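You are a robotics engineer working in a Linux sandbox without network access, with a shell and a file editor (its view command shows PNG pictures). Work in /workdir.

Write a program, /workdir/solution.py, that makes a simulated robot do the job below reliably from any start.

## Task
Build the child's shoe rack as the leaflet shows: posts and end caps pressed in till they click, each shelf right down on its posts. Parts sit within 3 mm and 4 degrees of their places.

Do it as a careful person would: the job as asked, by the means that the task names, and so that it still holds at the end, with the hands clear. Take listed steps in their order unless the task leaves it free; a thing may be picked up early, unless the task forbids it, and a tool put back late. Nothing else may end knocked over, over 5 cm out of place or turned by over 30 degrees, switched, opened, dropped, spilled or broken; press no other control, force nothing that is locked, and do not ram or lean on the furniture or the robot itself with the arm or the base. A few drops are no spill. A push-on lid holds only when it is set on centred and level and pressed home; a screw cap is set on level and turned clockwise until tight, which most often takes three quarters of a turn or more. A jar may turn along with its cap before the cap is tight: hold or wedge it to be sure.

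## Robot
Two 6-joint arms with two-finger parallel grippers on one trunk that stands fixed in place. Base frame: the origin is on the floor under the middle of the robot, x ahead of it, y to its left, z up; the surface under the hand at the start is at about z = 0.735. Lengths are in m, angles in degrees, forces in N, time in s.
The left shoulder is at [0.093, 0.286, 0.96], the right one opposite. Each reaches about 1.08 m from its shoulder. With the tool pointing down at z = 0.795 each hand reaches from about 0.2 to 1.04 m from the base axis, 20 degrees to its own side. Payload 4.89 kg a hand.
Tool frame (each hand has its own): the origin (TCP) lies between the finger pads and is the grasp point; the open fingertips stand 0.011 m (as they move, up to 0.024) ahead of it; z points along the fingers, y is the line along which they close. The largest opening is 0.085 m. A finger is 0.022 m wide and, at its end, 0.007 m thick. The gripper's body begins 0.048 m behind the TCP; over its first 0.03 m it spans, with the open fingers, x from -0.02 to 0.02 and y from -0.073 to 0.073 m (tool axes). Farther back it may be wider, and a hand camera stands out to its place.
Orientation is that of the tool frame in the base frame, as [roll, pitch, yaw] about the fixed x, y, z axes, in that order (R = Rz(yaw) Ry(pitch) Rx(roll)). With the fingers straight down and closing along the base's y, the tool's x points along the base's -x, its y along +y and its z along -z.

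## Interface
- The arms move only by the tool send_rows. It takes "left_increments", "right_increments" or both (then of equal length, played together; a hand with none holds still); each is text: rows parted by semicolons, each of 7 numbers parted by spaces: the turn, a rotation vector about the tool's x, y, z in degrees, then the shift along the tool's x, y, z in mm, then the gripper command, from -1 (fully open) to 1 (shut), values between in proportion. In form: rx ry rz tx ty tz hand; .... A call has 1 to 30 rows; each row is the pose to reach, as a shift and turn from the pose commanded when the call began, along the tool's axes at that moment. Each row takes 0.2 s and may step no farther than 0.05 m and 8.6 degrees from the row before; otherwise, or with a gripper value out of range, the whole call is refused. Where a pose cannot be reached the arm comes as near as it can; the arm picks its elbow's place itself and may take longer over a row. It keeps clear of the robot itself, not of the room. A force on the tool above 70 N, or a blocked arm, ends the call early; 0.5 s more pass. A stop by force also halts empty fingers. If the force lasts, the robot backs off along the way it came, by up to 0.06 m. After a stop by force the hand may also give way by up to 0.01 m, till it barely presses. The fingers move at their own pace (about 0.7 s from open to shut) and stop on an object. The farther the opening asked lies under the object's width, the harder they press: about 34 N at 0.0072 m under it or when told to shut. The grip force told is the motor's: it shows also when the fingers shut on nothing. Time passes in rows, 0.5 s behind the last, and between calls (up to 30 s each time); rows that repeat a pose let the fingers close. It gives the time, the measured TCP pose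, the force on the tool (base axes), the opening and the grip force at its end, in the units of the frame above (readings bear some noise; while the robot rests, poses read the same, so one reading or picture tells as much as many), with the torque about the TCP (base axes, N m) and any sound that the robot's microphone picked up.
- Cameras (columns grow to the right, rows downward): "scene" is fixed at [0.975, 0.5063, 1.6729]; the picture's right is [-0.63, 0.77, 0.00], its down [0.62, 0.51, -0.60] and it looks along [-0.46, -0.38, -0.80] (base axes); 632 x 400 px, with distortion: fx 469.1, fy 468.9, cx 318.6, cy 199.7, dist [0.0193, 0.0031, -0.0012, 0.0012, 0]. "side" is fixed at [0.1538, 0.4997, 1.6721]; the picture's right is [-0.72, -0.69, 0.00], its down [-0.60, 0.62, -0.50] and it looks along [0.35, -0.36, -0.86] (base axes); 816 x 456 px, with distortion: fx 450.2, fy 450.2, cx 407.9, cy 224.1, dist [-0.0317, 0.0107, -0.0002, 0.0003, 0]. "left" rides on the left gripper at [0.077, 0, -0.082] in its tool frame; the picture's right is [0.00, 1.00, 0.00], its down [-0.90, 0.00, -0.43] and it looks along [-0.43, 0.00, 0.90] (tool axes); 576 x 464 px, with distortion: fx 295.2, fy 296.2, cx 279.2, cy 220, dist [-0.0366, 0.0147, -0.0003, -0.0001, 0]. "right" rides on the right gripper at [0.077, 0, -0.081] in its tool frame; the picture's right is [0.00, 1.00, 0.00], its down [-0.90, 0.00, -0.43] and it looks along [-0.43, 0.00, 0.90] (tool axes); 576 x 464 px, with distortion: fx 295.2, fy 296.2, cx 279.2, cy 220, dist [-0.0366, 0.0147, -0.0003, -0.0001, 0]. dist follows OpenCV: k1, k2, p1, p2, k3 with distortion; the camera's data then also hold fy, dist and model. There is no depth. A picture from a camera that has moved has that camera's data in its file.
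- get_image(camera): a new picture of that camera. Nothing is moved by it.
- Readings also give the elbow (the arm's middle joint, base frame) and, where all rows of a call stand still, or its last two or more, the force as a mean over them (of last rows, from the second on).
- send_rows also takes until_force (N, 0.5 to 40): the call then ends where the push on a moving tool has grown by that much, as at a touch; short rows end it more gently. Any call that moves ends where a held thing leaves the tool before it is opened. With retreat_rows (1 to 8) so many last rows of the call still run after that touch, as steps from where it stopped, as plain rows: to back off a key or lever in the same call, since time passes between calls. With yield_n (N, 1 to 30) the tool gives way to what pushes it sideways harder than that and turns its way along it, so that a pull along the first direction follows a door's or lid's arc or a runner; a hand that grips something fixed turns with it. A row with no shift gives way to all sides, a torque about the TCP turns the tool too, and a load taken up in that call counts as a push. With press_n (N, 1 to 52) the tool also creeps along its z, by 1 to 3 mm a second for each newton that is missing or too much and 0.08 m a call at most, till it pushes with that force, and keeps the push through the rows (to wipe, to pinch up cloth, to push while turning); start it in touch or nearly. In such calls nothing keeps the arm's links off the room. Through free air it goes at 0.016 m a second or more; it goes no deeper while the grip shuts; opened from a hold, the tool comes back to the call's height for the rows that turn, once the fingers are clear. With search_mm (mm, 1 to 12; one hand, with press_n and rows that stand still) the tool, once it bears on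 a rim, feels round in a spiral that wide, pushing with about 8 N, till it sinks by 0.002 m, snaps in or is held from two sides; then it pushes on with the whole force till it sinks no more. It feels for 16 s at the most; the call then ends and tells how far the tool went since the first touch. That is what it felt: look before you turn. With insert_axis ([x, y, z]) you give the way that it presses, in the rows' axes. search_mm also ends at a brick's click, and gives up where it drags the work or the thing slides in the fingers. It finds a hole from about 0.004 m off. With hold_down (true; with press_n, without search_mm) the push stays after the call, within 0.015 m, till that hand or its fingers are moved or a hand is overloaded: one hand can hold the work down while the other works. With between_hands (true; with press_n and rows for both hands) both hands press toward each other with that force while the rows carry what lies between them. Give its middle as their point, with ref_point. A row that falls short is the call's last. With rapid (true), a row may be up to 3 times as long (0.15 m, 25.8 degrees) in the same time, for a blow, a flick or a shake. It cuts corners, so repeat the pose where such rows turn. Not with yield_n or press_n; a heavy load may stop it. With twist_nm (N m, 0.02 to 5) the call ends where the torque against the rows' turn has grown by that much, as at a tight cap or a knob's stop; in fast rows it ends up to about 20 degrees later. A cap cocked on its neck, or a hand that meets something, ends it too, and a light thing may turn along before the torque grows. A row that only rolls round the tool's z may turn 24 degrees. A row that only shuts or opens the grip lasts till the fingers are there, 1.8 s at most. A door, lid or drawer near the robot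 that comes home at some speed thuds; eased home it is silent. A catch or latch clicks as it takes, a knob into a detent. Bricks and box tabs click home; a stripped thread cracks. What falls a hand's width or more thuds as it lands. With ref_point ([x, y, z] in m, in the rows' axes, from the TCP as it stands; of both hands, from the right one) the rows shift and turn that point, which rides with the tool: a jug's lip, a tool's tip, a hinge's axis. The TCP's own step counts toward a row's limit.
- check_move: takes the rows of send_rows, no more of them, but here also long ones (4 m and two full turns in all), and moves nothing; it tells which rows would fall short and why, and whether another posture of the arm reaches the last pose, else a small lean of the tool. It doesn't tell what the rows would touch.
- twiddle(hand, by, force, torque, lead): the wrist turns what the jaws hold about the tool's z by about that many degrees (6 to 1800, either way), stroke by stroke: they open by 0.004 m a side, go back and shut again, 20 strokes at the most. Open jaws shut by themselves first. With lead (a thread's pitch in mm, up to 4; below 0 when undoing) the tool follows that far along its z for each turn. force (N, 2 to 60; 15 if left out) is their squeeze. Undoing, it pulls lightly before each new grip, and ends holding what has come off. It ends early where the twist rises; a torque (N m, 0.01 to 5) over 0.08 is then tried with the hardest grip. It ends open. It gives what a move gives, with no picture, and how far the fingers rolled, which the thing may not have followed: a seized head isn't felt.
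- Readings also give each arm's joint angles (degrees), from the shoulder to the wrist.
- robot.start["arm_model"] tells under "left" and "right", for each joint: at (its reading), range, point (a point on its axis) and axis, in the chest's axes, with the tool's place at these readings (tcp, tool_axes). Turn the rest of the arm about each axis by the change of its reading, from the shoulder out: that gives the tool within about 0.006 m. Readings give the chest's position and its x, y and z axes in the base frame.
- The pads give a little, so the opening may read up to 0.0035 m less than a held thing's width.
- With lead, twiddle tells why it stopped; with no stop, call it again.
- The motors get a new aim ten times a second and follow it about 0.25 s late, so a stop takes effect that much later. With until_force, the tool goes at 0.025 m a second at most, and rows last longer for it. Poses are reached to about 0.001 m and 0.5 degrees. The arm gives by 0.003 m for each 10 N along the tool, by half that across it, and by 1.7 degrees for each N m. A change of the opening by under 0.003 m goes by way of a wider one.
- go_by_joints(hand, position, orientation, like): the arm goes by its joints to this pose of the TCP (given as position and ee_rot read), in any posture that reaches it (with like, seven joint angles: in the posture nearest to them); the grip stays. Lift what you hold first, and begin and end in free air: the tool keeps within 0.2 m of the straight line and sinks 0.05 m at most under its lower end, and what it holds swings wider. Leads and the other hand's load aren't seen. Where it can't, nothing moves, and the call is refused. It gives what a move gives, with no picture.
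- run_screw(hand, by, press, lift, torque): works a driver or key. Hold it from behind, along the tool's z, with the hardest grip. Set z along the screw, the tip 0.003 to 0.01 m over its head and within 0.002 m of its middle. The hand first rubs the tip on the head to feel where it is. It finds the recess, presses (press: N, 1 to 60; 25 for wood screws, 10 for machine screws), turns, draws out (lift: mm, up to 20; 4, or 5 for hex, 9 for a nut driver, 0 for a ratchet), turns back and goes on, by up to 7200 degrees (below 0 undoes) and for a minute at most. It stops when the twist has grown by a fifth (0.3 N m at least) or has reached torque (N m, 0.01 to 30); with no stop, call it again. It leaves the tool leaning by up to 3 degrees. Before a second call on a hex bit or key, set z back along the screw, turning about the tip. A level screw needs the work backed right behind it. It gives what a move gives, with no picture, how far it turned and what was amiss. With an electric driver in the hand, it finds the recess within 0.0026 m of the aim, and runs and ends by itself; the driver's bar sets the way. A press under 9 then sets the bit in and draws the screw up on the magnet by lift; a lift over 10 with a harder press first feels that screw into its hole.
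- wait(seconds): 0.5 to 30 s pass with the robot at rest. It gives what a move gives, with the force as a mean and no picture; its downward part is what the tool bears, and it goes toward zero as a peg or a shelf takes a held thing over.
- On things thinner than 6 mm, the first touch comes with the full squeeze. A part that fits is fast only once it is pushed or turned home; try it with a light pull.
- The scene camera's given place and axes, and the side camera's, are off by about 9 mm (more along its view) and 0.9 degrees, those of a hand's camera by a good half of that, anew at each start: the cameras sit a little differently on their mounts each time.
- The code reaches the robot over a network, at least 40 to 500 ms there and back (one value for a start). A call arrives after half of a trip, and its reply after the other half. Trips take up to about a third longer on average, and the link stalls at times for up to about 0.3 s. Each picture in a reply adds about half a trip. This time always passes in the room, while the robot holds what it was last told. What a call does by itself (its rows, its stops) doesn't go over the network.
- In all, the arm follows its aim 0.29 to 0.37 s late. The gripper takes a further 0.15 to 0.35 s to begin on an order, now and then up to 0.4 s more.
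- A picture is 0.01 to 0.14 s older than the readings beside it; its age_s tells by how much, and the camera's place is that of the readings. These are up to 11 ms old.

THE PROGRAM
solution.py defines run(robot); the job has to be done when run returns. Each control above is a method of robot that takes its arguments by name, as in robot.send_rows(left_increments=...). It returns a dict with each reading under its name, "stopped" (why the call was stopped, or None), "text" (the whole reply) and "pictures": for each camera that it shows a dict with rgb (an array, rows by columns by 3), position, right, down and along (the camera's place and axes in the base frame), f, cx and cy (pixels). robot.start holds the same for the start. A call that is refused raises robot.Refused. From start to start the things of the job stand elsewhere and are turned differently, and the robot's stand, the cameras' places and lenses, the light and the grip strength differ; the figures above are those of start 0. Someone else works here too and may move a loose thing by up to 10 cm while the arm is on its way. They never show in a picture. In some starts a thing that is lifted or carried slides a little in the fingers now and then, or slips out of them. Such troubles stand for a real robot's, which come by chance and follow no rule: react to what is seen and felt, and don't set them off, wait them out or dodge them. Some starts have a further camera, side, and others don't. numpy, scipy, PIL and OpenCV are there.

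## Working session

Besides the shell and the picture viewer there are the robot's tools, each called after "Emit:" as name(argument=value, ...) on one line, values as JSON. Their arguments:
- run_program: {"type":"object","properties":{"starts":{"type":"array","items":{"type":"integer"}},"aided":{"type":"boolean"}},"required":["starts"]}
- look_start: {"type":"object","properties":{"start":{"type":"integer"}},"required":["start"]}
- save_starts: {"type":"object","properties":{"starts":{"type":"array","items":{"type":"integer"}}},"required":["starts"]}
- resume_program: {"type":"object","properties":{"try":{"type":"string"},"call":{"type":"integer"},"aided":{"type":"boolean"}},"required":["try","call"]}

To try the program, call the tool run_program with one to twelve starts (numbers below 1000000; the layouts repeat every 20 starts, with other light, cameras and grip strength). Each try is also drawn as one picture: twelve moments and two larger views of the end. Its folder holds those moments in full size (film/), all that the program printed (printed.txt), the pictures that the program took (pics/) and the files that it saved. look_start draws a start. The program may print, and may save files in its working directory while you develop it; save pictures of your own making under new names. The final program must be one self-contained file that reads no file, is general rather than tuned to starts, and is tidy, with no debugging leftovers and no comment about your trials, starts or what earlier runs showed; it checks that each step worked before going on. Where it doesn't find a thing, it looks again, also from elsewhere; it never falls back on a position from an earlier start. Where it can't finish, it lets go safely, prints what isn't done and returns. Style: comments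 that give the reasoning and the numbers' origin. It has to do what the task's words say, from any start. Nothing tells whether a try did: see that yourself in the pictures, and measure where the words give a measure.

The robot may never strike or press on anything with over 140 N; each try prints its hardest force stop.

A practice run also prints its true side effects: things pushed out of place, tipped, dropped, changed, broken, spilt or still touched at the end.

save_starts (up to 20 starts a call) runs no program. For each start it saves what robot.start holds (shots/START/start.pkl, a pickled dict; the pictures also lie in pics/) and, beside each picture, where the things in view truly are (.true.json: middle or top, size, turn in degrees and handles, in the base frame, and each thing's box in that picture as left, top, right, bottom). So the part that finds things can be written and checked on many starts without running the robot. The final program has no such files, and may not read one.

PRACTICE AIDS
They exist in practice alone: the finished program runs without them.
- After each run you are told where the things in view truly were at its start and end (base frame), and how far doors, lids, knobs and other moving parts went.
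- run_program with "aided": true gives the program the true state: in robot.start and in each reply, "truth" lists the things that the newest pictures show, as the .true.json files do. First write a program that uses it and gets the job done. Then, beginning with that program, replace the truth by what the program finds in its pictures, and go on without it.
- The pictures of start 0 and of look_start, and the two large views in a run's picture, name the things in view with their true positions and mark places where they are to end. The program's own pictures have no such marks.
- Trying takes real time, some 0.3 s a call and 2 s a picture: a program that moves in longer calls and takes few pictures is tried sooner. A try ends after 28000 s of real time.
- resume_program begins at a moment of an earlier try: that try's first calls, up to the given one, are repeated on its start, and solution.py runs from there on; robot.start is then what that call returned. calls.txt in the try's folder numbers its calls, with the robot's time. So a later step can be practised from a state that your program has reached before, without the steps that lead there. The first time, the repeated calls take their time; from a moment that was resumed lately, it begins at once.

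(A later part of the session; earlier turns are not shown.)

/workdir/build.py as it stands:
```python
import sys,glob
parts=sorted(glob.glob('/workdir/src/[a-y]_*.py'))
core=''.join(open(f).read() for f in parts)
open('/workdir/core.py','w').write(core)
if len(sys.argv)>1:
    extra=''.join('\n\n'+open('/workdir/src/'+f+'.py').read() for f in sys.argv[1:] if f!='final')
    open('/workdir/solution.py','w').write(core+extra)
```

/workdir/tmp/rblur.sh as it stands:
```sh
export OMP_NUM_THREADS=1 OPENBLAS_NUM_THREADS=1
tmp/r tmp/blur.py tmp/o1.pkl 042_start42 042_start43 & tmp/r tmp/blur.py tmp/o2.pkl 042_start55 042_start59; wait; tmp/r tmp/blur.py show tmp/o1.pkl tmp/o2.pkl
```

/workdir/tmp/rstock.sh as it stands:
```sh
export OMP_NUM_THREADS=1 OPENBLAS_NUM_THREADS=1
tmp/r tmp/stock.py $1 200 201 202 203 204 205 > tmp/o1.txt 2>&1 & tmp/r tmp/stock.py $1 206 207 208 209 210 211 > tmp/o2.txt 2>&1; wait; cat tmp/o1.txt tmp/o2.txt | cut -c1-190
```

```bash
cd /workdir && for m in dark warm cold blur; do echo == $m; bash tmp/rstock.sh $m; done
```

```text
== dark
dark 200 052_right  cal [0.76, 0.78] post+8 0.76|0.41 cap+4 0.86|0.00 err 2.7 1.3 leaf [173. -52.] 4
dark 201 051_right  cal [0.78, 0.78] post+8 0.71|0.36 cap+4 0.84|0.00 err 2.4 1.6 leaf [181.  68.] 6
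dark 202 067_right  cal [0.39, 0.72, 0.79] post+8 0.75|0.32 cap+4 0.84|0.43 err 1.8 0.6 leaf [184. -59.] -8
dark 203 052_right  cal [0.78, 0.71] post+8 0.73|0.47 cap+4 0.77|0.00 err 1.8 0.8 leaf [166. -48.] -1
dark 204 051_right  cal [0.78, 0.81] post+8 0.79|0.45 cap+4 0.86|0.00 err 3.2 1.9 leaf [188. -59.] 14
dark 205 052_right  cal [0.75, 0.74] post+8 0.80|0.36 cap+4 0.77|0.00 err 3.3 2.2 leaf [162.  56.] 2
dark 206 052_right  cal [0.76, 0.66] post+8 0.82|0.31 cap+4 0.87|0.00 err 1.4 2.2 leaf [186. -63.] 8
dark 207 051_right  cal [0.79, 0.75] post+8 0.83|0.55 cap+4 0.89|0.00 err 3.2 1.4 leaf [145. -84.] 0
dark 208 051_right  cal [0.55, 0.63] post+4 0.71|0.38 post+4 0.61|0.34 cap+4 0.84|0.00 err 1.7 1.6 leaf [141.  40.] -2
dark 209 053_right  cal [0.82, 0.82] post+8 0.73|0.28 cap+4 0.79|0.00 err 1.1 1.7 leaf [191.  13.] -13
dark 210 052_right  cal [0.8, 0.75] post+8 0.75|0.31 cap+4 0.73|0.00 err 1.8 1.2 leaf [172. 104.] 0
dark 211 051_right  cal [0.77, 0.63] post+8 0.66|0.34 cap+4 0.78|0.28 err 1.6 1.3 leaf [188.  77.] -13
== warm
warm 200 052_right  cal [0.78, 0.79] post+8 0.76|0.51 cap+4 0.81|0.00 err 2.8 1.3 leaf [173. -52.] 4
warm 201 051_right  cal [0.75, 0.8] post+8 0.71|0.35 cap+4 0.85|0.00 err 2.7 1.6 leaf [181.  68.] 6
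warm 202 067_right  cal [0.35, 0.65, 0.82] post+8 0.75|0.36 cap+4 0.85|0.00 err 2.4 0.8 leaf [184. -59.] -8
warm 203 052_right  cal [0.76, 0.56] post+8 0.75|0.47 cap+4 0.87|0.00 err 2.7 0.9 leaf [166. -48.] -1
warm 204 051_right  cal [0.77, 0.81] post+8 0.78|0.44 cap+4 0.85|0.00 err 3.0 2.1 leaf [188. -59.] 14
warm 205 052_right  cal [0.71, 0.73] post+8 0.81|0.38 cap+4 0.82|0.00 err 4.4 2.1 leaf [162.  56.] 2
warm 206 052_right  cal [0.74, 0.6] post+8 0.80|0.40 cap+4 0.84|0.00 err 1.6 2.4 leaf [186. -63.] 8
warm 207 051_right  cal [0.79, 0.71] post+8 0.83|0.59 cap+4 0.88|0.00 err 3.4 1.3 leaf [145. -84.] 0
warm 208 051_right  cal [0.56, 0.54] post+6 0.65|0.35 post+2 0.62|0.35 cap+4 0.83|0.06 err 4.0 1.5 leaf [141.  40.] -2
warm 209 053_right  cal [0.85, 0.82] post+8 0.78|0.41 cap+4 0.80|0.00 err 1.6 1.5 leaf [191.  13.] -13
warm 210 052_right  cal [0.81, 0.72] post+8 0.76|0.34 cap+4 0.82|0.00 err 1.7 1.1 leaf [172. 104.] 0
warm 211 051_right  cal [0.77, 0.62] post+7 0.72|0.33 post+1 0.63|0.41 cap+4 0.78|0.00 err 1.6 1.3 leaf [188.  77.] -13
== cold
cold 200 052_right  cal [0.8, 0.79] post+8 0.80|0.41 cap+4 0.81|0.00 err 2.2 1.3 leaf [173. -52.] 4
cold 201 051_right  cal [0.76, 0.78] post+8 0.68|0.37 cap+4 0.77|0.00 err 2.7 1.7 leaf [181.  68.] 6
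cold 202 067_right  cal [0.36, 0.63, 0.81] post+8 0.74|0.33 cap+4 0.86|0.33 err 2.4 0.6 leaf [182. -59.] -7
cold 203 052_right  cal [0.76, 0.55] post+8 0.71|0.36 cap+4 0.85|0.00 err 1.5 1.0 leaf [166. -40.] -1
cold 204 051_right  cal [0.74, 0.8] post+8 0.78|0.44 cap+4 0.88|0.00 err 3.1 2.3 leaf [189. -63.] 14
cold 205 052_right  cal [0.73, 0.7] post+8 0.77|0.41 cap+4 0.77|0.00 err 1.8 2.1 leaf [164.  56.] 2
cold 206 052_right  cal [0.75, 0.6] post+8 0.81|0.31 cap+4 0.79|0.00 err 1.4 2.2 leaf [186. -63.] 8
cold 207 051_right  cal [0.8, 0.72] post+8 0.83|0.40 cap+4 0.90|0.00 err 3.1 1.4 leaf [145. -84.] 0
cold 208 051_right  cal [0.55, 0.53] post+5 0.67|0.32 post+3 0.61|0.32 cap+4 0.85|0.00 err 4.0 1.6 leaf [141.  40.] -2
cold 209 053_right  cal [0.85, 0.83] post+8 0.74|0.29 cap+4 0.76|0.11 err 1.6 1.6 leaf [191.  13.] -13
cold 210 052_right  cal [0.82, 0.68] post+8 0.75|0.31 cap+4 0.82|0.00 err 1.8 1.4 leaf [172. 104.] 0
cold 211 051_right  cal [0.78, 0.61] post+8 0.66|0.30 cap+4 0.81|0.17 err 1.6 0.5 leaf [189.  81.] -13
== blur
blur 200 052_right  cal [0.68, 0.59] post+8 0.74|0.38 cap+4 0.78|0.00 err 3.2 1.0 leaf [173. -52.] 4
blur 201 051_right  cal [0.63, 0.59] post+4 0.67|0.31 post+4 0.56|0.31 cap+4 0.84|0.00 err 2.9 2.0 leaf [181.  67.] 6
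blur 202 067_right  cal [0.34, 0.64, 0.66] post+8 0.73|0.29 cap+4 0.86|0.29 err 2.6 0.8 leaf [182. -59.] -7
blur 203 052_right  cal [0.66, 0.61] post+8 0.67|0.46 cap+4 0.85|0.00 err 1.6 1.1 leaf [166. -48.] -1
blur 204 051_right  cal [0.66, 0.57] post+8 0.67|0.26 cap+4 0.84|0.00 err 3.8 2.4 leaf [188. -59.] 14
blur 205 052_right  cal [0.63, 0.6] post+8 0.74|0.29 cap+4 0.81|0.00 err 2.6 1.9 leaf [162.  56.] 2
blur 206 052_right  cal [0.65, 0.68] post+8 0.72|0.27 cap+4 0.83|0.00 err 1.3 2.7 leaf [187. -63.] 9
blur 207 051_right  cal [0.66, 0.61] post+8 0.76|0.46 cap+4 0.87|0.00 err 2.0 1.5 leaf [145. -84.] 0
blur 208 055_right STOP the hand was stopped on its way cal [0.52, 0.53] post+3 0.67|0.28 post+4 0.50|0.28 cap+4 0.87|0.04 err 5.0 1.7 leaf [-495.  -35.] 0
blur 209 053_right  cal [0.66, 0.63] post+6 0.66|0.29 post+2 0.54|0.29 cap+4 0.82|0.00 err 1.4 2.1 leaf [191.  13.] -13
blur 210 052_right  cal [0.69, 0.58] post+7 0.68|0.27 post+1 0.60|0.36 cap+4 0.76|0.00 err 1.7 1.2 leaf [172. 104.] 0
blur 211 051_right  cal [0.67, 0.53] post+6 0.66|0.39 post+2 0.54|0.28 cap+4 0.78|0.24 err 2.0 1.1 leaf [191.  81.] -13
```

```bash
cd /workdir && cat tmp/blur.py | head -70; time bash tmp/rblur.sh
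```

```text
# stress test: close measurements of logged tries, as they are and blurred to a total sigma
from fake import *
import re,core
TOTAL=[None,1.1,1.4]
def blur_of(rgb):
    g=rgb.astype(np.float32).mean(-1)
    def grad(s): return np.hypot(*np.gradient(cv2.GaussianBlur(g,(0,0),s)))
    a,b=grad(.5),grad(2.5); m=(b>np.percentile(b,97))&(a>=cv2.dilate(a,np.ones((3,3)))*.9); m[:280]=0
    r=np.median(a[m]/b[m])**2
    return np.sqrt(max((2.5**2-r*.25)/(r-1),0))
def bload(run,k,total,S={}):
    v=vload('runs/%s/v%03d.pkl'%(run,k))
    if total:
        if (run,v.h) not in S: S[run,v.h]=blur_of(np.array(Image.open('runs/%s/pics/000_%s.png'%(run,v.h)).convert('RGB')))
        s=np.sqrt(max(total**2-S[run,v.h]**2,.01)); rng=np.random.default_rng(k)
        v.rgb=cv2.GaussianBlur(v.rgb,(0,0),s)+cv2.GaussianBlur(rng.normal(0,1.8,v.rgb.shape).astype(np.float32),(0,0),.7)
    return v
SH={}; _fit=core.fit
def sfit(*a,**k): r=_fit(*a,**k); SH['s']=r[1]; return r
core.fit=sfit
def main(runs):
    R={}
    for run in runs:
        n=HK=None; rng=np.random.default_rng(0)
        for l in open('runs/%s/log.txt'%run):
            m=re.search(r'#(\d+) == (\w+)',l)
            if m: n,tag=int(m[1]),m[2]
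            m=re.search(r'(locate|held|rack) p(\d+) .*?(post|cap|blue|yellow|red) \[(.*?)\] yaw (\S+) tilt (\S+)',l)
            if not m or tag not in('fit_peg','fit_shelf') or float(m[6])>5: continue
            mid=np.array(m[4].split(),float)/1e3; name=m[3]; kind='shelf' if name in SHELVES else name
            pose=frame(mid-UP*LENGTH.get(kind,0)/2,turn('z',float(m[5]))); off=rng.normal(0,.001,3)*(1,1,0); base=None
            for total in TOTAL:
                b=restore('runs/%s/s%03d.pkl'%(run,n)); v=bload(run,int(m[2]),total); a=b.arm=b.arms[1 if v.h=='left' else -1]; ok=True
                try:
                    if m[1]=='locate':
                        p=min([p for p in b.loose if p.name==name],key=lambda p:norm(p.middle-mid)); p.pose=shifted(pose,off); b.locate(v,p); got=p.pose
                    elif m[1]=='held':
                        a.load=Part(name,pose); a.grip=inv(v.tool)@pose; a.look=lambda:v; a.move=lambda *x:0; b.inspect(3); got=a.load.pose
                    else:
                        b.rack=shifted(pose,off-UP*STOREY*b.level); b.locate_rack([v.without(solids([HELD]),2) if HK==m[2] else v]); got=b.shelf_at(b.level).pose
                except Trouble: ok=False; got=pose
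                if m[1]=='held' and total is None: HELD=a.load; HK=m[2]
                e=moved(got,pose,kind)*1e3 if kind!='shelf' else min(moved(got,pose@frame(axes=turn('z',t)),kind) for t in(0,180))*1e3
                R.setdefault((m[1],kind,total),[]).append((SH['s'],e,ok))
    return R
if sys.argv[0].endswith('/blur.py'):
    if sys.argv[1]=='show':
        R={}
        for f in sys.argv[2:]:
            for k,v in pickle.load(open(f,'rb')).items(): R.setdefault(k,[]).extend(v)
        for k in sorted(R,key=lambda k:(k[:2],k[2] or 0)):
            A=np.array(R[k]); print('%-6s %-5s %-4s n%3d fail %2d share min/10/50'%(*k,len(A),(1-A[:,2]).sum()),np.percentile(A[:,0],[0,10,50]),'moved 50/90/max',np.percentile(A[:,1],[50,90,100]))
    else: pickle.dump(main(sys.argv[2:]),open(sys.argv[1],'wb'))
held   cap   None n 32 fail  0 share min/10/50 [0.68 0.73 0.84] moved 50/90/max [0.18 0.38 1.26]
held   cap   1.1  n 32 fail  0 share min/10/50 [0.65 0.7  0.78] moved 50/90/max [0.26 0.67 1.22]
held   cap   1.4  n 32 fail  0 share min/10/50 [0.61 0.65 0.76] moved 50/90/max [0.3  0.83 1.24]
held   post  None n 64 fail  0 share min/10/50 [0.68 0.74 0.82] moved 50/90/max [0.62 1.11 1.39]
held   post  1.1  n 64 fail  0 share min/10/50 [0.67 0.74 0.83] moved 50/90/max [0.54 0.97 1.25]
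held   post  1.4  n 64 fail  0 share min/10/50 [0.64 0.76 0.85] moved 50/90/max [0.6  1.06 1.36]
held   shelf None n 16 fail  0 share min/10/50 [0.81 0.83 0.89] moved 50/90/max [0.5  0.82 0.95]
held   shelf 1.1  n 16 fail  0 share min/10/50 [0.77 0.79 0.84] moved 50/90/max [0.5  0.88 1.04]
held   shelf 1.4  n 16 fail  0 share min/10/50 [0.73 0.74 0.79] moved 50/90/max [0.55 0.99 1.16]
locate cap   None n 32 fail  0 share min/10/50 [0.86 0.89 0.93] moved 50/90/max [0.12 0.49 0.64]
locate cap   1.1  n 32 fail  0 share min/10/50 [0.82 0.86 0.91] moved 50/90/max [0.12 0.48 0.61]
locate cap   1.4  n 32 fail  0 share min/10/50 [0.82 0.84 0.9 ] moved 50/90/max [0.21 0.59 0.72]
locate post  None n 64 fail  0 share min/10/50 [0.87 0.96 1.  ] moved 50/90/max [0.23 0.35 0.46]
locate post  1.1  n 64 fail  0 share min/10/50 [0.94 1.   1.  ] moved 50/90/max [0.22 0.35 0.49]
locate post  1.4  n 64 fail  0 share min/10/50 [0.96 1.   1.  ] moved 50/90/max [0.21 0.34 0.55]
locate shelf None n 24 fail  0 share min/10/50 [0.78 0.8  0.85] moved 50/90/max [0.1  0.18 2.46]
locate shelf 1.1  n 24 fail  0 share min/10/50 [0.64 0.76 0.81] moved 50/90/max [0.15 0.26 2.5 ]
locate shelf 1.4  n 24 fail  0 share min/10/50 [0.63 0.73 0.79] moved 50/90/max [0.22 0.42 2.46]
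rack   shelf None n 64 fail  0 share min/10/50 [0.54 0.76 0.88] moved 50/90/max [0.13 0.18 0.35]
rack   shelf 1.1  n 64 fail  0 share min/10/50 [0.54 0.75 0.86] moved 50/90/max [0.19 0.43 0.59]
rack   shelf 1.4  n 64 fail  0 share min/10/50 [0.54 0.74 0.84] moved 50/90/max [0.3  0.65 0.93]
real	1m23.692s
user	2m42.526s
sys	0m0.901s
```

```bash
cd /workdir && python3 build.py final && python3 -m py_compile solution.py && awk 'length>120' solution.py | wc -l && grep -n "for least in" solution.py && cp solution.py tmp/sol_048.py; ls runs | tail -3
```

```text
0
1188:        for least in (0.5, 0.45, 0.4):   # glare can cost a shelf much of its outline; a moved one keeps a third
045_start210
045_start211
047_start207
```

Emit:
run_program(starts=[203])

```text
start 203: the program ran to its end; ended at 591 s after 325 calls; force stops 0; side effects: none; picture: runs/049_start203/film.png
truly, at the start (base frame, m): blue rack shelf middle [0.603, 0.048, 0.761], turned -89.0 degrees; yellow rack shelf middle [0.493, 0.349, 0.761], turned -89.0 degrees; red rack shelf middle [0.504, -0.257, 0.761], turned -89.0 degrees; steel post middle [0.67, 0.412, 0.817], turned -89.0 degrees; steel post middle [0.671, 0.36, 0.817], turned -89.0 degrees; steel post middle [0.672, 0.308, 0.817], turned -89.0 degrees; steel post middle [0.673, 0.256, 0.817], turned -89.0 degrees; steel post middle [0.68, -0.158, 0.817], turned -89.0 degrees; steel post middle [0.681, -0.21, 0.817], turned -89.0 degrees; steel post middle [0.682, -0.262, 0.817], turned -89.0 degrees; steel post middle [0.683, -0.314, 0.817], turned -89.0 degrees; end cap middle [0.408, 0.165, 0.758], turned -53.0 degrees; end cap middle [0.435, 0.063, 0.758], turned 95.0 degrees; end cap middle [0.429,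 0.015, 0.758], turned -89.0 degrees; end cap middle [0.406, -0.072, 0.758], turned -34.0 degrees; post block middle [0.671, 0.334, 0.754], turned -89.0 degrees
truly, at the end (base frame, m): blue rack shelf middle [0.604, 0.047, 0.761], turned -89.0 degrees; yellow rack shelf middle [0.604, 0.047, 0.905], turned -89.0 degrees; red rack shelf middle [0.605, 0.047, 1.049], turned -89.0 degrees; steel post middle [0.506, 0.166, 0.977], turned -89.0 degrees; steel post middle [0.698, 0.17, 0.977], turned -80.0 degrees; steel post middle [0.506, 0.166, 0.833], turned -89.0 degrees; steel post middle [0.698, 0.17, 0.833], turned -89.0 degrees; steel post middle [0.703, -0.072, 0.833], turned -89.0 degrees; steel post middle [0.511, -0.076, 0.833], turned -89.0 degrees; steel post middle [0.703, -0.072, 0.977], turned -89.0 degrees; steel post middle [0.511, -0.076, 0.977], turned -80.0 degrees; end cap middle [0.698, 0.17, 1.067], turned -52.0 degrees; end cap middle [0.506, 0.166, 1.067], turned 98.0 degrees; end cap middle [0.511, -0.076, 1.067], turned -88.0 degrees; end cap middle [0.703, -0.072, 1.067], turned -32.0 degrees
The shoe rack is built.
```

View /workdir/runs/049_start203/film.png

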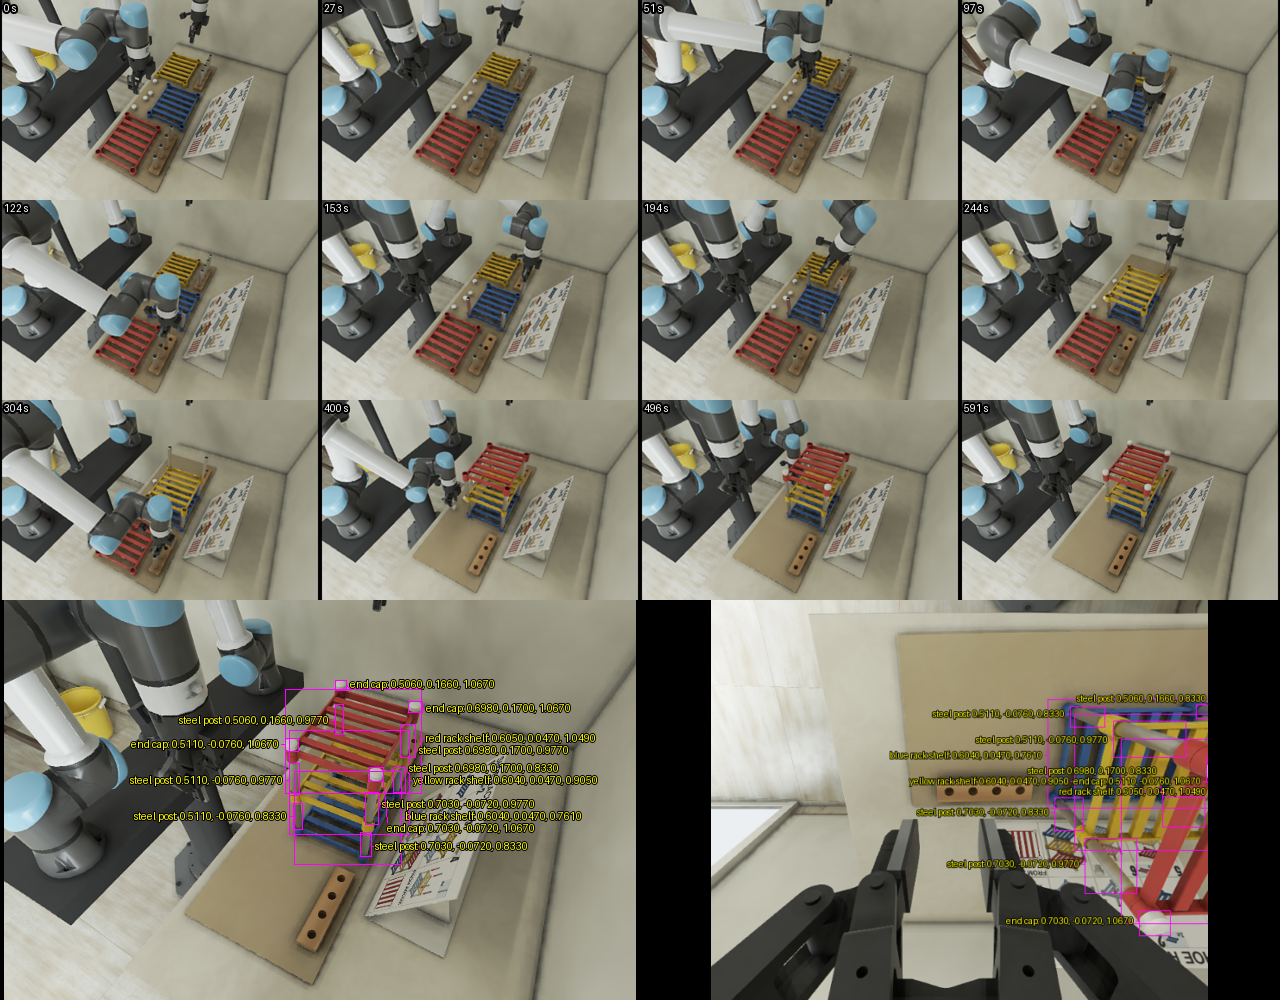

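```bash
cd /workdir && ls -d runs/04[6-9]* && ls runs | sed 's/.*_start//' | sort -n | uniq | tr '\n' ' '; df -h . | tail -1
```

```text
runs/047_start207
runs/049_start203
0 1 2 3 4 5 6 7 8 9 10 11 12 13 14 15 16 17 18 19 20 21 22 23 24 25 26 27 28 29 30 31 32 33 34 35 36 37 38 39 42 43 55 58 59 66 67 68 69 71 73 88 200 201 202 203 204 205 206 207 208 209 210 211 /dev/vda        252G  8.1G   74G  10% /
```

Emit:
run_program(starts=[212,213,214,215,216,217,218,219,220,221,222,223])

```text
start 212: the program ran to its end; ended at 501 s after 324 calls; force stops 0; side effects: none; picture: runs/050_start212/film.png
truly, at the start (base frame, m): blue rack shelf middle [0.552, -0.008, 0.761], turned -90.0 degrees; yellow rack shelf middle [0.447, 0.295, 0.761], turned -90.0 degrees; red rack shelf middle [0.447, -0.311, 0.761], turned -90.0 degrees; steel post middle [0.625, 0.355, 0.817], turned -90.0 degrees; steel post middle [0.625, 0.303, 0.817], turned -90.0 degrees; steel post middle [0.625, 0.251, 0.817], turned -90.0 degrees; steel post middle [0.625, 0.199, 0.817], turned -90.0 degrees; steel post middle [0.625, -0.215, 0.817], turned -90.0 degrees; steel post middle [0.625, -0.267, 0.817], turned -90.0 degrees; steel post middle [0.625, -0.319, 0.817], turned -90.0 degrees; steel post middle [0.625, -0.371, 0.817], turned -90.0 degrees; end cap middle [0.383, 0.126, 0.758], turned 146.0 degrees; end cap middle [0.377, 0.022, 0.758], turned -90.0 degrees; end cap middle [0.377, -0.038, 0.758], turned -90.0 degrees; end cap middle [0.377, -0.098, 0.758], turned -90.0 degrees; post block middle [0.625, -0.293, 0.754], turned -90.0 degrees
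truly, at the end (base frame, m): blue rack shelf middle [0.553, -0.008, 0.761], turned -90.0 degrees; yellow rack shelf middle [0.554, -0.008, 0.905], turned -90.0 degrees; red rack shelf middle [0.554, -0.008, 1.049], turned -90.0 degrees; steel post middle [0.458, 0.113, 0.977], turned -90.0 degrees; steel post middle [0.65, 0.113, 0.977], turned -90.0 degrees; steel post middle [0.457, 0.113, 0.833], turned -91.0 degrees; steel post middle [0.649, 0.113, 0.833], turned -90.0 degrees; steel post middle [0.649, -0.129, 0.833], turned -90.0 degrees; steel post middle [0.457, -0.129, 0.833], turned -90.0 degrees; steel post middle [0.649, -0.129, 0.977], turned -90.0 degrees; steel post middle [0.457, -0.129, 0.977], turned -90.0 degrees; end cap middle [0.65, 0.113, 1.067], turned 147.0 degrees; end cap middle [0.458, 0.113, 1.067], turned -89.0 degrees; end cap middle [0.458, -0.129, 1.067], turned -89.0 degrees; end cap middle [0.65, -0.129, 1.067], turned -90.0 degrees
The shoe rack is built.

start 213: the program ran to its end; ended at 517 s after 307 calls; force stops 0; side effects: none; picture: runs/050_start213/film.png
truly, at the start (base frame, m): blue rack shelf middle [0.552, -0.008, 0.761], turned -90.0 degrees; yellow rack shelf middle [0.447, 0.295, 0.761], turned -90.0 degrees; red rack shelf middle [0.447, -0.311, 0.761], turned -90.0 degrees; steel post middle [0.625, 0.355, 0.817], turned -90.0 degrees; steel post middle [0.625, 0.303, 0.817], turned -90.0 degrees; steel post middle [0.625, 0.251, 0.817], turned -90.0 degrees; steel post middle [0.625, 0.199, 0.817], turned -90.0 degrees; steel post middle [0.625, -0.215, 0.817], turned -90.0 degrees; steel post middle [0.625, -0.267, 0.817], turned -90.0 degrees; steel post middle [0.625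, -0.319, 0.817], turned -90.0 degrees; steel post middle [0.625, -0.371, 0.817], turned -90.0 degrees; end cap middle [0.377, 0.082, 0.758], turned -90.0 degrees; end cap middle [0.377, 0.022, 0.758], turned -90.0 degrees; end cap middle [0.377, -0.038, 0.758], turned -90.0 degrees; end cap middle [0.368, -0.139, 0.758], turned 93.0 degrees; post block middle [0.625, 0.277, 0.754], turned -90.0 degrees
truly, at the end (base frame, m): blue rack shelf middle [0.552, -0.008, 0.761], turned -90.0 degrees; yellow rack shelf middle [0.553, -0.008, 0.905], turned -90.0 degrees; red rack shelf middle [0.553, -0.008, 1.049], turned -90.0 degrees; steel post middle [0.456, 0.113, 0.977], turned -90.0 degrees; steel post middle [0.648, 0.114, 0.977], turned -90.0 degrees; steel post middle [0.455, 0.113, 0.833], turned -90.0 degrees; steel post middle [0.647, 0.114, 0.833], turned -90.0 degrees; steel post middle [0.649, -0.128, 0.833], turned -90.0 degrees; steel post middle [0.457, -0.129, 0.833], turned -90.0 degrees; steel post middle [0.649, -0.128, 0.977], turned -90.0 degrees; steel post middle [0.457, -0.129, 0.977], turned -90.0 degrees; end cap middle [0.649, 0.114, 1.067], turned -92.0 degrees; end cap middle [0.457, 0.113, 1.067], turned -88.0 degrees; end cap middle [0.458, -0.129, 1.067], turned -88.0 degrees; end cap middle [0.65, -0.128, 1.067], turned 94.0 degrees
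The shoe rack is built.

start 214: the program ran to its end; ended at 534 s after 314 calls; force stops 0; side effects: none; picture: runs/050_start214/film.png
truly, at the start (base frame, m): blue rack shelf middle [0.607, 0.047, 0.761], turned -89.0 degrees; yellow rack shelf middle [0.497, 0.348, 0.761], turned -89.0 degrees; red rack shelf middle [0.506, -0.257, 0.761], turned -89.0 degrees; steel post middle [0.674, 0.411, 0.817], turned -89.0 degrees; steel post middle [0.675, 0.359, 0.817], turned -89.0 degrees; steel post middle [0.676, 0.307, 0.817], turned -89.0 degrees; steel post middle [0.677, 0.255, 0.817], turned -89.0 degrees; steel post middle [0.683, -0.159, 0.817], turned -89.0 degrees; steel post middle [0.684, -0.211, 0.817], turned -89.0 degrees; steel post middle [0.684, -0.263, 0.817], turned -89.0 degrees; steel post middle [0.685, -0.315, 0.817], turned -89.0 degrees; end cap middle [0.412, 0.154, 0.758], turned 1.0 degrees; end cap middle [0.431, 0.074, 0.758], turned -89.0 degrees; end cap middle [0.432, 0.014, 0.758], turned -89.0 degrees; end cap middle [0.45, -0.082, 0.758], turned -146.0 degrees; post block middle [0.684, -0.237, 0.754], turned -89.0 degrees
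truly, at the end (base frame, m): blue rack shelf middle [0.606, 0.047, 0.761], turned -89.0 degrees; yellow rack shelf middle [0.606, 0.047, 0.905], turned -89.0 degrees; red rack shelf middle [0.607, 0.047, 1.049], turned -89.0 degrees; steel post middle [0.509, 0.167, 0.977], turned -89.0 degrees; steel post middle [0.701, 0.169, 0.977], turned -89.0 degrees; steel post middle [0.509, 0.166, 0.833], turned -92.0 degrees; steel post middle [0.701, 0.169, 0.833], turned -89.0 degrees; steel post middle [0.704, -0.073, 0.833], turned -89.0 degrees; steel post middle [0.512, -0.075, 0.833], turned -89.0 degrees; steel post middle [0.704, -0.073, 0.977], turned -89.0 degrees; steel post middle [0.512, -0.075, 0.977], turned -89.0 degrees; end cap middle [0.701, 0.169, 1.067], turned 1.0 degrees; end cap middle [0.509, 0.167, 1.067], turned -88.0 degrees; end cap middle [0.512, -0.075, 1.067], turned -87.0 degrees; end cap middle [0.704, -0.073, 1.067], turned -146.0 degrees
The shoe rack is built.

start 215: the program ran to its end; ended at 654 s after 403 calls; force stops 0; side effects: none; picture: runs/050_start215/film.png
truly, at the start (base frame, m): blue rack shelf middle [0.652, 0.092, 0.761], turned -90.0 degrees; yellow rack shelf middle [0.547, 0.395, 0.761], turned -90.0 degrees; red rack shelf middle [0.547, -0.211, 0.761], turned -90.0 degrees; steel post middle [0.725, 0.455, 0.817], turned -90.0 degrees; steel post middle [0.725, 0.403, 0.817], turned -90.0 degrees; steel post middle [0.725, 0.351, 0.817], turned -90.0 degrees; steel post middle [0.725, 0.299, 0.817], turned -90.0 degrees; steel post middle [0.725, -0.115, 0.817], turned -90.0 degrees; steel post middle [0.725, -0.167, 0.817], turned -90.0 degrees; steel post middle [0.725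, -0.219, 0.817], turned -90.0 degrees; steel post middle [0.725, -0.271, 0.817], turned -90.0 degrees; end cap middle [0.501, 0.215, 0.758], turned 89.0 degrees; end cap middle [0.477, 0.122, 0.758], turned -90.0 degrees; end cap middle [0.477, 0.062, 0.758], turned -90.0 degrees; end cap middle [0.477, 0.002, 0.758], turned -90.0 degrees; post block middle [0.725, -0.193, 0.754], turned -90.0 degrees
truly, at the end (base frame, m): blue rack shelf middle [0.652, 0.093, 0.761], turned -90.0 degrees; yellow rack shelf middle [0.652, 0.093, 0.905], turned -90.0 degrees; red rack shelf middle [0.652, 0.093, 1.049], turned -90.0 degrees; steel post middle [0.556, 0.214, 0.977], turned -90.0 degrees; steel post middle [0.748, 0.213, 0.977], turned -90.0 degrees; steel post middle [0.556, 0.214, 0.833], turned -90.0 degrees; steel post middle [0.748, 0.213, 0.833], turned -94.0 degrees; steel post middle [0.747, -0.029, 0.833], turned -90.0 degrees; steel post middle [0.555, -0.028, 0.833], turned -90.0 degrees; steel post middle [0.748, -0.029, 0.977], turned -90.0 degrees; steel post middle [0.556, -0.028, 0.977], turned -90.0 degrees; end cap middle [0.749, 0.214, 1.067], turned 89.0 degrees; end cap middle [0.557, 0.214, 1.067], turned -87.0 degrees; end cap middle [0.556, -0.028, 1.067], turned -88.0 degrees; end cap middle [0.748, -0.028, 1.067], turned -81.0 degrees
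Trouble: the cap has left the fingers.
Trouble: the cap has left the fingers.
The shoe rack is built.

start 216: the program ran to its end; ended at 562 s after 329 calls; force stops 0; side effects: none; picture: runs/050_start216/film.png
truly, at the start (base frame, m): blue rack shelf middle [0.502, -0.008, 0.761], turned -90.0 degrees; yellow rack shelf middle [0.397, 0.295, 0.761], turned -90.0 degrees; red rack shelf middle [0.397, -0.311, 0.761], turned -90.0 degrees; steel post middle [0.575, 0.355, 0.817], turned -90.0 degrees; steel post middle [0.575, 0.303, 0.817], turned -90.0 degrees; steel post middle [0.575, 0.251, 0.817], turned -90.0 degrees; steel post middle [0.575, 0.199, 0.817], turned -90.0 degrees; steel post middle [0.575, -0.215, 0.817], turned -90.0 degrees; steel post middle [0.575, -0.267, 0.817], turned -90.0 degrees; steel post middle [0.575, -0.319, 0.817], turned -90.0 degrees; steel post middle [0.575, -0.371, 0.817], turned -90.0 degrees; end cap middle [0.327, 0.132, 0.758], turned 176.0 degrees; end cap middle [0.327, 0.022, 0.758], turned -90.0 degrees; end cap middle [0.327, -0.038, 0.758], turned -90.0 degrees; end cap middle [0.347, -0.126, 0.758], turned 43.0 degrees; post block middle [0.575, -0.293, 0.754], turned -90.0 degrees
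truly, at the end (base frame, m): blue rack shelf middle [0.503, -0.01, 0.761], turned -90.0 degrees; yellow rack shelf middle [0.503, -0.01, 0.905], turned -90.0 degrees; red rack shelf middle [0.504, -0.01, 1.049], turned -90.0 degrees; steel post middle [0.407, 0.111, 0.977], turned -80.0 degrees; steel post middle [0.599, 0.111, 0.977], turned -80.0 degrees; steel post middle [0.407, 0.111, 0.833], turned -90.0 degrees; steel post middle [0.599, 0.111, 0.833], turned -94.0 degrees; steel post middle [0.599, -0.131, 0.833], turned -90.0 degrees; steel post middle [0.406, -0.131, 0.833], turned -90.0 degrees; steel post middle [0.599, -0.131, 0.977], turned -90.0 degrees; steel post middle [0.407, -0.131, 0.977], turned -90.0 degrees; end cap middle [0.6, 0.111, 1.067], turned 168.0 degrees; end cap middle [0.408, 0.111, 1.067], turned -90.0 degrees; end cap middle [0.407, -0.131, 1.067], turned -86.0 degrees; end cap middle [0.599, -0.131, 1.067], turned 45.0 degrees
The shoe rack is built.

start 217: the program ran to its end; ended at 508 s after 321 calls; force stops 0; side effects: none; picture: runs/050_start217/film.png
truly, at the start (base frame, m): blue rack shelf middle [0.652, -0.008, 0.761], turned -90.0 degrees; yellow rack shelf middle [0.547, 0.295, 0.761], turned -90.0 degrees; red rack shelf middle [0.547, -0.311, 0.761], turned -90.0 degrees; steel post middle [0.725, 0.355, 0.817], turned -90.0 degrees; steel post middle [0.725, 0.303, 0.817], turned -90.0 degrees; steel post middle [0.725, 0.251, 0.817], turned -90.0 degrees; steel post middle [0.725, 0.199, 0.817], turned -90.0 degrees; steel post middle [0.725, -0.215, 0.817], turned -90.0 degrees; steel post middle [0.725, -0.267, 0.817], turned -90.0 degrees; steel post middle [0.725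, -0.319, 0.817], turned -90.0 degrees; steel post middle [0.725, -0.371, 0.817], turned -90.0 degrees; end cap middle [0.471, 0.1, 0.758], turned 12.0 degrees; end cap middle [0.477, 0.022, 0.758], turned -90.0 degrees; end cap middle [0.486, -0.025, 0.758], turned -17.0 degrees; end cap middle [0.484, -0.138, 0.758], turned -78.0 degrees; beige work board middle [0.597, -0.008, 0.739], turned -90.0 degrees
truly, at the end (base frame, m): blue rack shelf middle [0.653, -0.009, 0.761], turned -91.0 degrees; yellow rack shelf middle [0.654, -0.009, 0.905], turned -91.0 degrees; red rack shelf middle [0.654, -0.009, 1.049], turned -91.0 degrees; steel post middle [0.559, 0.113, 0.977], turned -90.0 degrees; steel post middle [0.751, 0.111, 0.977], turned -90.0 degrees; steel post middle [0.559, 0.113, 0.833], turned -90.0 degrees; steel post middle [0.75, 0.111, 0.833], turned -90.0 degrees; steel post middle [0.748, -0.131, 0.833], turned -90.0 degrees; steel post middle [0.556, -0.129, 0.833], turned -90.0 degrees; steel post middle [0.749, -0.131, 0.977], turned -90.0 degrees; steel post middle [0.557, -0.129, 0.977], turned -90.0 degrees; end cap middle [0.751, 0.111, 1.067], turned 12.0 degrees; end cap middle [0.559, 0.113, 1.067], turned -89.0 degrees; end cap middle [0.557, -0.129, 1.067], turned -19.0 degrees; end cap middle [0.749, -0.131, 1.067], turned -80.0 degrees
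The shoe rack is built.

start 218: the program ran to its end; ended at 508 s after 317 calls; force stops 0; side effects: none; picture: runs/050_start218/film.png
truly, at the start (base frame, m): blue rack shelf middle [0.602, -0.008, 0.761], turned -90.0 degrees; yellow rack shelf middle [0.477, 0.334, 0.761], turned 96.0 degrees; red rack shelf middle [0.497, -0.311, 0.761], turned -90.0 degrees; steel post middle [0.675, 0.355, 0.817], turned -90.0 degrees; steel post middle [0.675, 0.303, 0.817], turned -90.0 degrees; steel post middle [0.675, 0.251, 0.817], turned -90.0 degrees; steel post middle [0.675, 0.199, 0.817], turned -90.0 degrees; steel post middle [0.675, -0.215, 0.817], turned -90.0 degrees; steel post middle [0.675, -0.267, 0.817], turned -90.0 degrees; steel post middle [0.675, -0.319, 0.817], turned -90.0 degrees; steel post middle [0.675, -0.371, 0.817], turned -90.0 degrees; end cap middle [0.429, 0.091, 0.758], turned 77.0 degrees; end cap middle [0.441, 0.007, 0.758], turned -118.0 degrees; end cap middle [0.427, -0.038, 0.758], turned -90.0 degrees; end cap middle [0.449, -0.132, 0.758], turned -109.0 degrees; post block middle [0.675, -0.293, 0.754], turned -90.0 degrees
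truly, at the end (base frame, m): blue rack shelf middle [0.601, -0.007, 0.761], turned -90.0 degrees; yellow rack shelf middle [0.601, -0.006, 0.905], turned 90.0 degrees; red rack shelf middle [0.602, -0.006, 1.049], turned -90.0 degrees; steel post middle [0.505, 0.115, 0.977], turned -90.0 degrees; steel post middle [0.697, 0.114, 0.977], turned -90.0 degrees; steel post middle [0.505, 0.114, 0.833], turned -90.0 degrees; steel post middle [0.697, 0.114, 0.833], turned -90.0 degrees; steel post middle [0.697, -0.128, 0.833], turned -90.0 degrees; steel post middle [0.505, -0.128, 0.833], turned -90.0 degrees; steel post middle [0.697, -0.128, 0.977], turned -90.0 degrees; steel post middle [0.505, -0.127, 0.977], turned -90.0 degrees; end cap middle [0.698, 0.114, 1.067], turned 79.0 degrees; end cap middle [0.506, 0.115, 1.067], turned -118.0 degrees; end cap middle [0.506, -0.127, 1.067], turned -88.0 degrees; end cap middle [0.698, -0.128, 1.067], turned -105.0 degrees
The shoe rack is built.

start 219: the program ran to its end; ended at 598 s after 317 calls; force stops 0; side effects: none; picture: runs/050_start219/film.png
truly, at the start (base frame, m): blue rack shelf middle [0.502, -0.015, 0.761], turned -90.0 degrees; yellow rack shelf middle [0.395, 0.288, 0.761], turned -90.0 degrees; red rack shelf middle [0.397, -0.357, 0.761], turned 95.0 degrees; steel post middle [0.573, 0.349, 0.817], turned -90.0 degrees; steel post middle [0.573, 0.297, 0.817], turned -90.0 degrees; steel post middle [0.573, 0.245, 0.817], turned -90.0 degrees; steel post middle [0.574, 0.193, 0.817], turned -90.0 degrees; steel post middle [0.577, -0.221, 0.817], turned -90.0 degrees; steel post middle [0.577, -0.273, 0.817], turned -90.0 degrees; steel post middle [0.577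, -0.325, 0.817], turned -90.0 degrees; steel post middle [0.578, -0.377, 0.817], turned -90.0 degrees; end cap middle [0.328, 0.121, 0.758], turned 7.0 degrees; end cap middle [0.327, 0.014, 0.758], turned -90.0 degrees; end cap middle [0.327, -0.046, 0.758], turned -90.0 degrees; end cap middle [0.328, -0.106, 0.758], turned -90.0 degrees; post block middle [0.573, 0.271, 0.754], turned -90.0 degrees
truly, at the end (base frame, m): blue rack shelf middle [0.501, -0.014, 0.761], turned -89.0 degrees; yellow rack shelf middle [0.502, -0.014, 0.905], turned -89.0 degrees; red rack shelf middle [0.502, -0.013, 1.049], turned 91.0 degrees; steel post middle [0.404, 0.106, 0.977], turned -90.0 degrees; steel post middle [0.596, 0.108, 0.977], turned -90.0 degrees; steel post middle [0.404, 0.106, 0.833], turned -89.0 degrees; steel post middle [0.596, 0.108, 0.833], turned -89.0 degrees; steel post middle [0.599, -0.134, 0.833], turned -89.0 degrees; steel post middle [0.407, -0.136, 0.833], turned -89.0 degrees; steel post middle [0.599, -0.134, 0.977], turned -90.0 degrees; steel post middle [0.407, -0.136, 0.977], turned -90.0 degrees; end cap middle [0.597, 0.109, 1.067], turned 8.0 degrees; end cap middle [0.405, 0.106, 1.067], turned -88.0 degrees; end cap middle [0.407, -0.136, 1.067], turned -89.0 degrees; end cap middle [0.599, -0.133, 1.067], turned -87.0 degrees
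The shoe rack is built.

start 220: the program ran to its end; ended at 502 s after 333 calls; force stops 0; side effects: none; picture: runs/050_start220/film.png
truly, at the start (base frame, m): blue rack shelf middle [0.602, 0.092, 0.761], turned -90.0 degrees; yellow rack shelf middle [0.497, 0.395, 0.761], turned -90.0 degrees; red rack shelf middle [0.497, -0.211, 0.761], turned -90.0 degrees; steel post middle [0.675, 0.455, 0.817], turned -90.0 degrees; steel post middle [0.675, 0.403, 0.817], turned -90.0 degrees; steel post middle [0.675, 0.351, 0.817], turned -90.0 degrees; steel post middle [0.675, 0.299, 0.817], turned -90.0 degrees; steel post middle [0.675, -0.115, 0.817], turned -90.0 degrees; steel post middle [0.675, -0.167, 0.817], turned -90.0 degrees; steel post middle [0.675, -0.219, 0.817], turned -90.0 degrees; steel post middle [0.675, -0.271, 0.817], turned -90.0 degrees; end cap middle [0.447, 0.216, 0.758], turned -47.0 degrees; end cap middle [0.427, 0.122, 0.758], turned -90.0 degrees; end cap middle [0.427, 0.062, 0.758], turned -90.0 degrees; end cap middle [0.427, 0.002, 0.758], turned -90.0 degrees; post block middle [0.675, 0.377, 0.754], turned -90.0 degrees
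truly, at the end (base frame, m): blue rack shelf middle [0.602, 0.092, 0.761], turned -90.0 degrees; yellow rack shelf middle [0.602, 0.092, 0.905], turned -90.0 degrees; red rack shelf middle [0.602, 0.092, 1.049], turned -90.0 degrees; steel post middle [0.506, 0.213, 0.977], turned -90.0 degrees; steel post middle [0.698, 0.213, 0.977], turned -90.0 degrees; steel post middle [0.505, 0.213, 0.833], turned -90.0 degrees; steel post middle [0.697, 0.213, 0.833], turned -90.0 degrees; steel post middle [0.698, -0.029, 0.833], turned -90.0 degrees; steel post middle [0.506, -0.029, 0.833], turned -89.0 degrees; steel post middle [0.698, -0.029, 0.977], turned -90.0 degrees; steel post middle [0.506, -0.029, 0.977], turned -90.0 degrees; end cap middle [0.698, 0.213, 1.067], turned -46.0 degrees; end cap middle [0.506, 0.213, 1.067], turned -92.0 degrees; end cap middle [0.506, -0.029, 1.067], turned -90.0 degrees; end cap middle [0.698, -0.029, 1.067], turned -88.0 degrees
The shoe rack is built.

start 221: the program ran to its end; ended at 529 s after 328 calls; force stops 0; side effects: none; picture: runs/050_start221/film.png
truly, at the start (base frame, m): blue rack shelf middle [0.502, 0.042, 0.761], turned -90.0 degrees; yellow rack shelf middle [0.397, 0.345, 0.761], turned -90.0 degrees; red rack shelf middle [0.397, -0.261, 0.761], turned -90.0 degrees; steel post middle [0.575, 0.405, 0.817], turned -90.0 degrees; steel post middle [0.575, 0.353, 0.817], turned -90.0 degrees; steel post middle [0.575, 0.301, 0.817], turned -90.0 degrees; steel post middle [0.575, 0.249, 0.817], turned -90.0 degrees; steel post middle [0.575, -0.165, 0.817], turned -90.0 degrees; steel post middle [0.575, -0.217, 0.817], turned -90.0 degrees; steel post middle [0.575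, -0.269, 0.817], turned -90.0 degrees; steel post middle [0.575, -0.321, 0.817], turned -90.0 degrees; end cap middle [0.327, 0.132, 0.758], turned -90.0 degrees; end cap middle [0.327, 0.072, 0.758], turned -90.0 degrees; end cap middle [0.337, 0.017, 0.758], turned -108.0 degrees; end cap middle [0.311, -0.089, 0.758], turned 42.0 degrees; post block middle [0.575, 0.327, 0.754], turned -90.0 degrees
truly, at the end (base frame, m): blue rack shelf middle [0.502, 0.042, 0.761], turned -90.0 degrees; yellow rack shelf middle [0.502, 0.042, 0.905], turned -90.0 degrees; red rack shelf middle [0.503, 0.042, 1.049], turned -90.0 degrees; steel post middle [0.406, 0.163, 0.977], turned -90.0 degrees; steel post middle [0.598, 0.163, 0.977], turned -90.0 degrees; steel post middle [0.406, 0.163, 0.833], turned -90.0 degrees; steel post middle [0.598, 0.163, 0.833], turned -90.0 degrees; steel post middle [0.598, -0.079, 0.833], turned -90.0 degrees; steel post middle [0.406, -0.079, 0.833], turned -90.0 degrees; steel post middle [0.599, -0.079, 0.977], turned -90.0 degrees; steel post middle [0.407, -0.079, 0.977], turned -90.0 degrees; end cap middle [0.599, 0.163, 1.067], turned -92.0 degrees; end cap middle [0.407, 0.163, 1.067], turned -86.0 degrees; end cap middle [0.407, -0.079, 1.067], turned -108.0 degrees; end cap middle [0.599, -0.079, 1.067], turned 44.0 degrees
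The shoe rack is built.

start 222: the program ran to its end; ended at 510 s after 341 calls; force stops 0; side effects: none; picture: runs/050_start222/film.png
truly, at the start (base frame, m): blue rack shelf middle [0.602, -0.008, 0.761], turned -90.0 degrees; yellow rack shelf middle [0.497, 0.295, 0.761], turned -90.0 degrees; red rack shelf middle [0.504, -0.345, 0.761], turned 93.0 degrees; steel post middle [0.675, 0.355, 0.817], turned -90.0 degrees; steel post middle [0.675, 0.303, 0.817], turned -90.0 degrees; steel post middle [0.675, 0.251, 0.817], turned -90.0 degrees; steel post middle [0.675, 0.199, 0.817], turned -90.0 degrees; steel post middle [0.675, -0.215, 0.817], turned -90.0 degrees; steel post middle [0.675, -0.267, 0.817], turned -90.0 degrees; steel post middle [0.675, -0.319, 0.817], turned -90.0 degrees; steel post middle [0.675, -0.371, 0.817], turned -90.0 degrees; end cap middle [0.405, 0.126, 0.758], turned -62.0 degrees; end cap middle [0.427, 0.022, 0.758], turned -90.0 degrees; end cap middle [0.408, -0.029, 0.758], turned -45.0 degrees; end cap middle [0.399, -0.132, 0.758], turned 82.0 degrees; post block middle [0.675, 0.277, 0.754], turned -90.0 degrees
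truly, at the end (base frame, m): blue rack shelf middle [0.602, -0.007, 0.761], turned -90.0 degrees; yellow rack shelf middle [0.602, -0.007, 0.905], turned -90.0 degrees; red rack shelf middle [0.603, -0.007, 1.049], turned 90.0 degrees; steel post middle [0.506, 0.114, 0.977], turned -90.0 degrees; steel post middle [0.698, 0.114, 0.977], turned -90.0 degrees; steel post middle [0.505, 0.113, 0.833], turned -90.0 degrees; steel post middle [0.697, 0.114, 0.833], turned -90.0 degrees; steel post middle [0.698, -0.128, 0.833], turned -90.0 degrees; steel post middle [0.506, -0.129, 0.833], turned -90.0 degrees; steel post middle [0.699, -0.128, 0.977], turned -90.0 degrees; steel post middle [0.507, -0.128, 0.977], turned -90.0 degrees; end cap middle [0.698, 0.114, 1.067], turned -62.0 degrees; end cap middle [0.506, 0.114, 1.067], turned -87.0 degrees; end cap middle [0.507, -0.128, 1.067], turned -45.0 degrees; end cap middle [0.699, -0.128, 1.067], turned 84.0 degrees
The shoe rack is built.

start 223: the program ran to its end; ended at 544 s after 332 calls; force stops 0; side effects: none; picture: runs/050_start223/film.png
truly, at the start (base frame, m): blue rack shelf middle [0.603, 0.048, 0.761], turned -89.0 degrees; yellow rack shelf middle [0.493, 0.349, 0.761], turned -89.0 degrees; red rack shelf middle [0.504, -0.257, 0.761], turned -89.0 degrees; steel post middle [0.67, 0.412, 0.817], turned -89.0 degrees; steel post middle [0.671, 0.36, 0.817], turned -89.0 degrees; steel post middle [0.672, 0.308, 0.817], turned -89.0 degrees; steel post middle [0.673, 0.256, 0.817], turned -89.0 degrees; steel post middle [0.68, -0.158, 0.817], turned -89.0 degrees; steel post middle [0.681, -0.21, 0.817], turned -89.0 degrees; steel post middle [0.682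, -0.262, 0.817], turned -89.0 degrees; steel post middle [0.683, -0.314, 0.817], turned -89.0 degrees; end cap middle [0.408, 0.165, 0.758], turned -53.0 degrees; end cap middle [0.435, 0.063, 0.758], turned 95.0 degrees; end cap middle [0.429, 0.015, 0.758], turned -89.0 degrees; end cap middle [0.406, -0.072, 0.758], turned -34.0 degrees; post block middle [0.671, 0.334, 0.754], turned -89.0 degrees
truly, at the end (base frame, m): blue rack shelf middle [0.603, 0.047, 0.761], turned -89.0 degrees; yellow rack shelf middle [0.604, 0.047, 0.905], turned -89.0 degrees; red rack shelf middle [0.604, 0.047, 1.049], turned -89.0 degrees; steel post middle [0.506, 0.166, 0.977], turned -89.0 degrees; steel post middle [0.698, 0.169, 0.977], turned -89.0 degrees; steel post middle [0.505, 0.167, 0.833], turned -89.0 degrees; steel post middle [0.697, 0.17, 0.833], turned -89.0 degrees; steel post middle [0.702, -0.072, 0.833], turned -89.0 degrees; steel post middle [0.51, -0.075, 0.833], turned -89.0 degrees; steel post middle [0.702, -0.073, 0.977], turned -89.0 degrees; steel post middle [0.51, -0.076, 0.977], turned -89.0 degrees; end cap middle [0.698, 0.17, 1.067], turned -50.0 degrees; end cap middle [0.506, 0.167, 1.067], turned 97.0 degrees; end cap middle [0.51, -0.075, 1.067], turned -86.0 degrees; end cap middle [0.702, -0.072, 1.067], turned -33.0 degrees
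The shoe rack is built.
```

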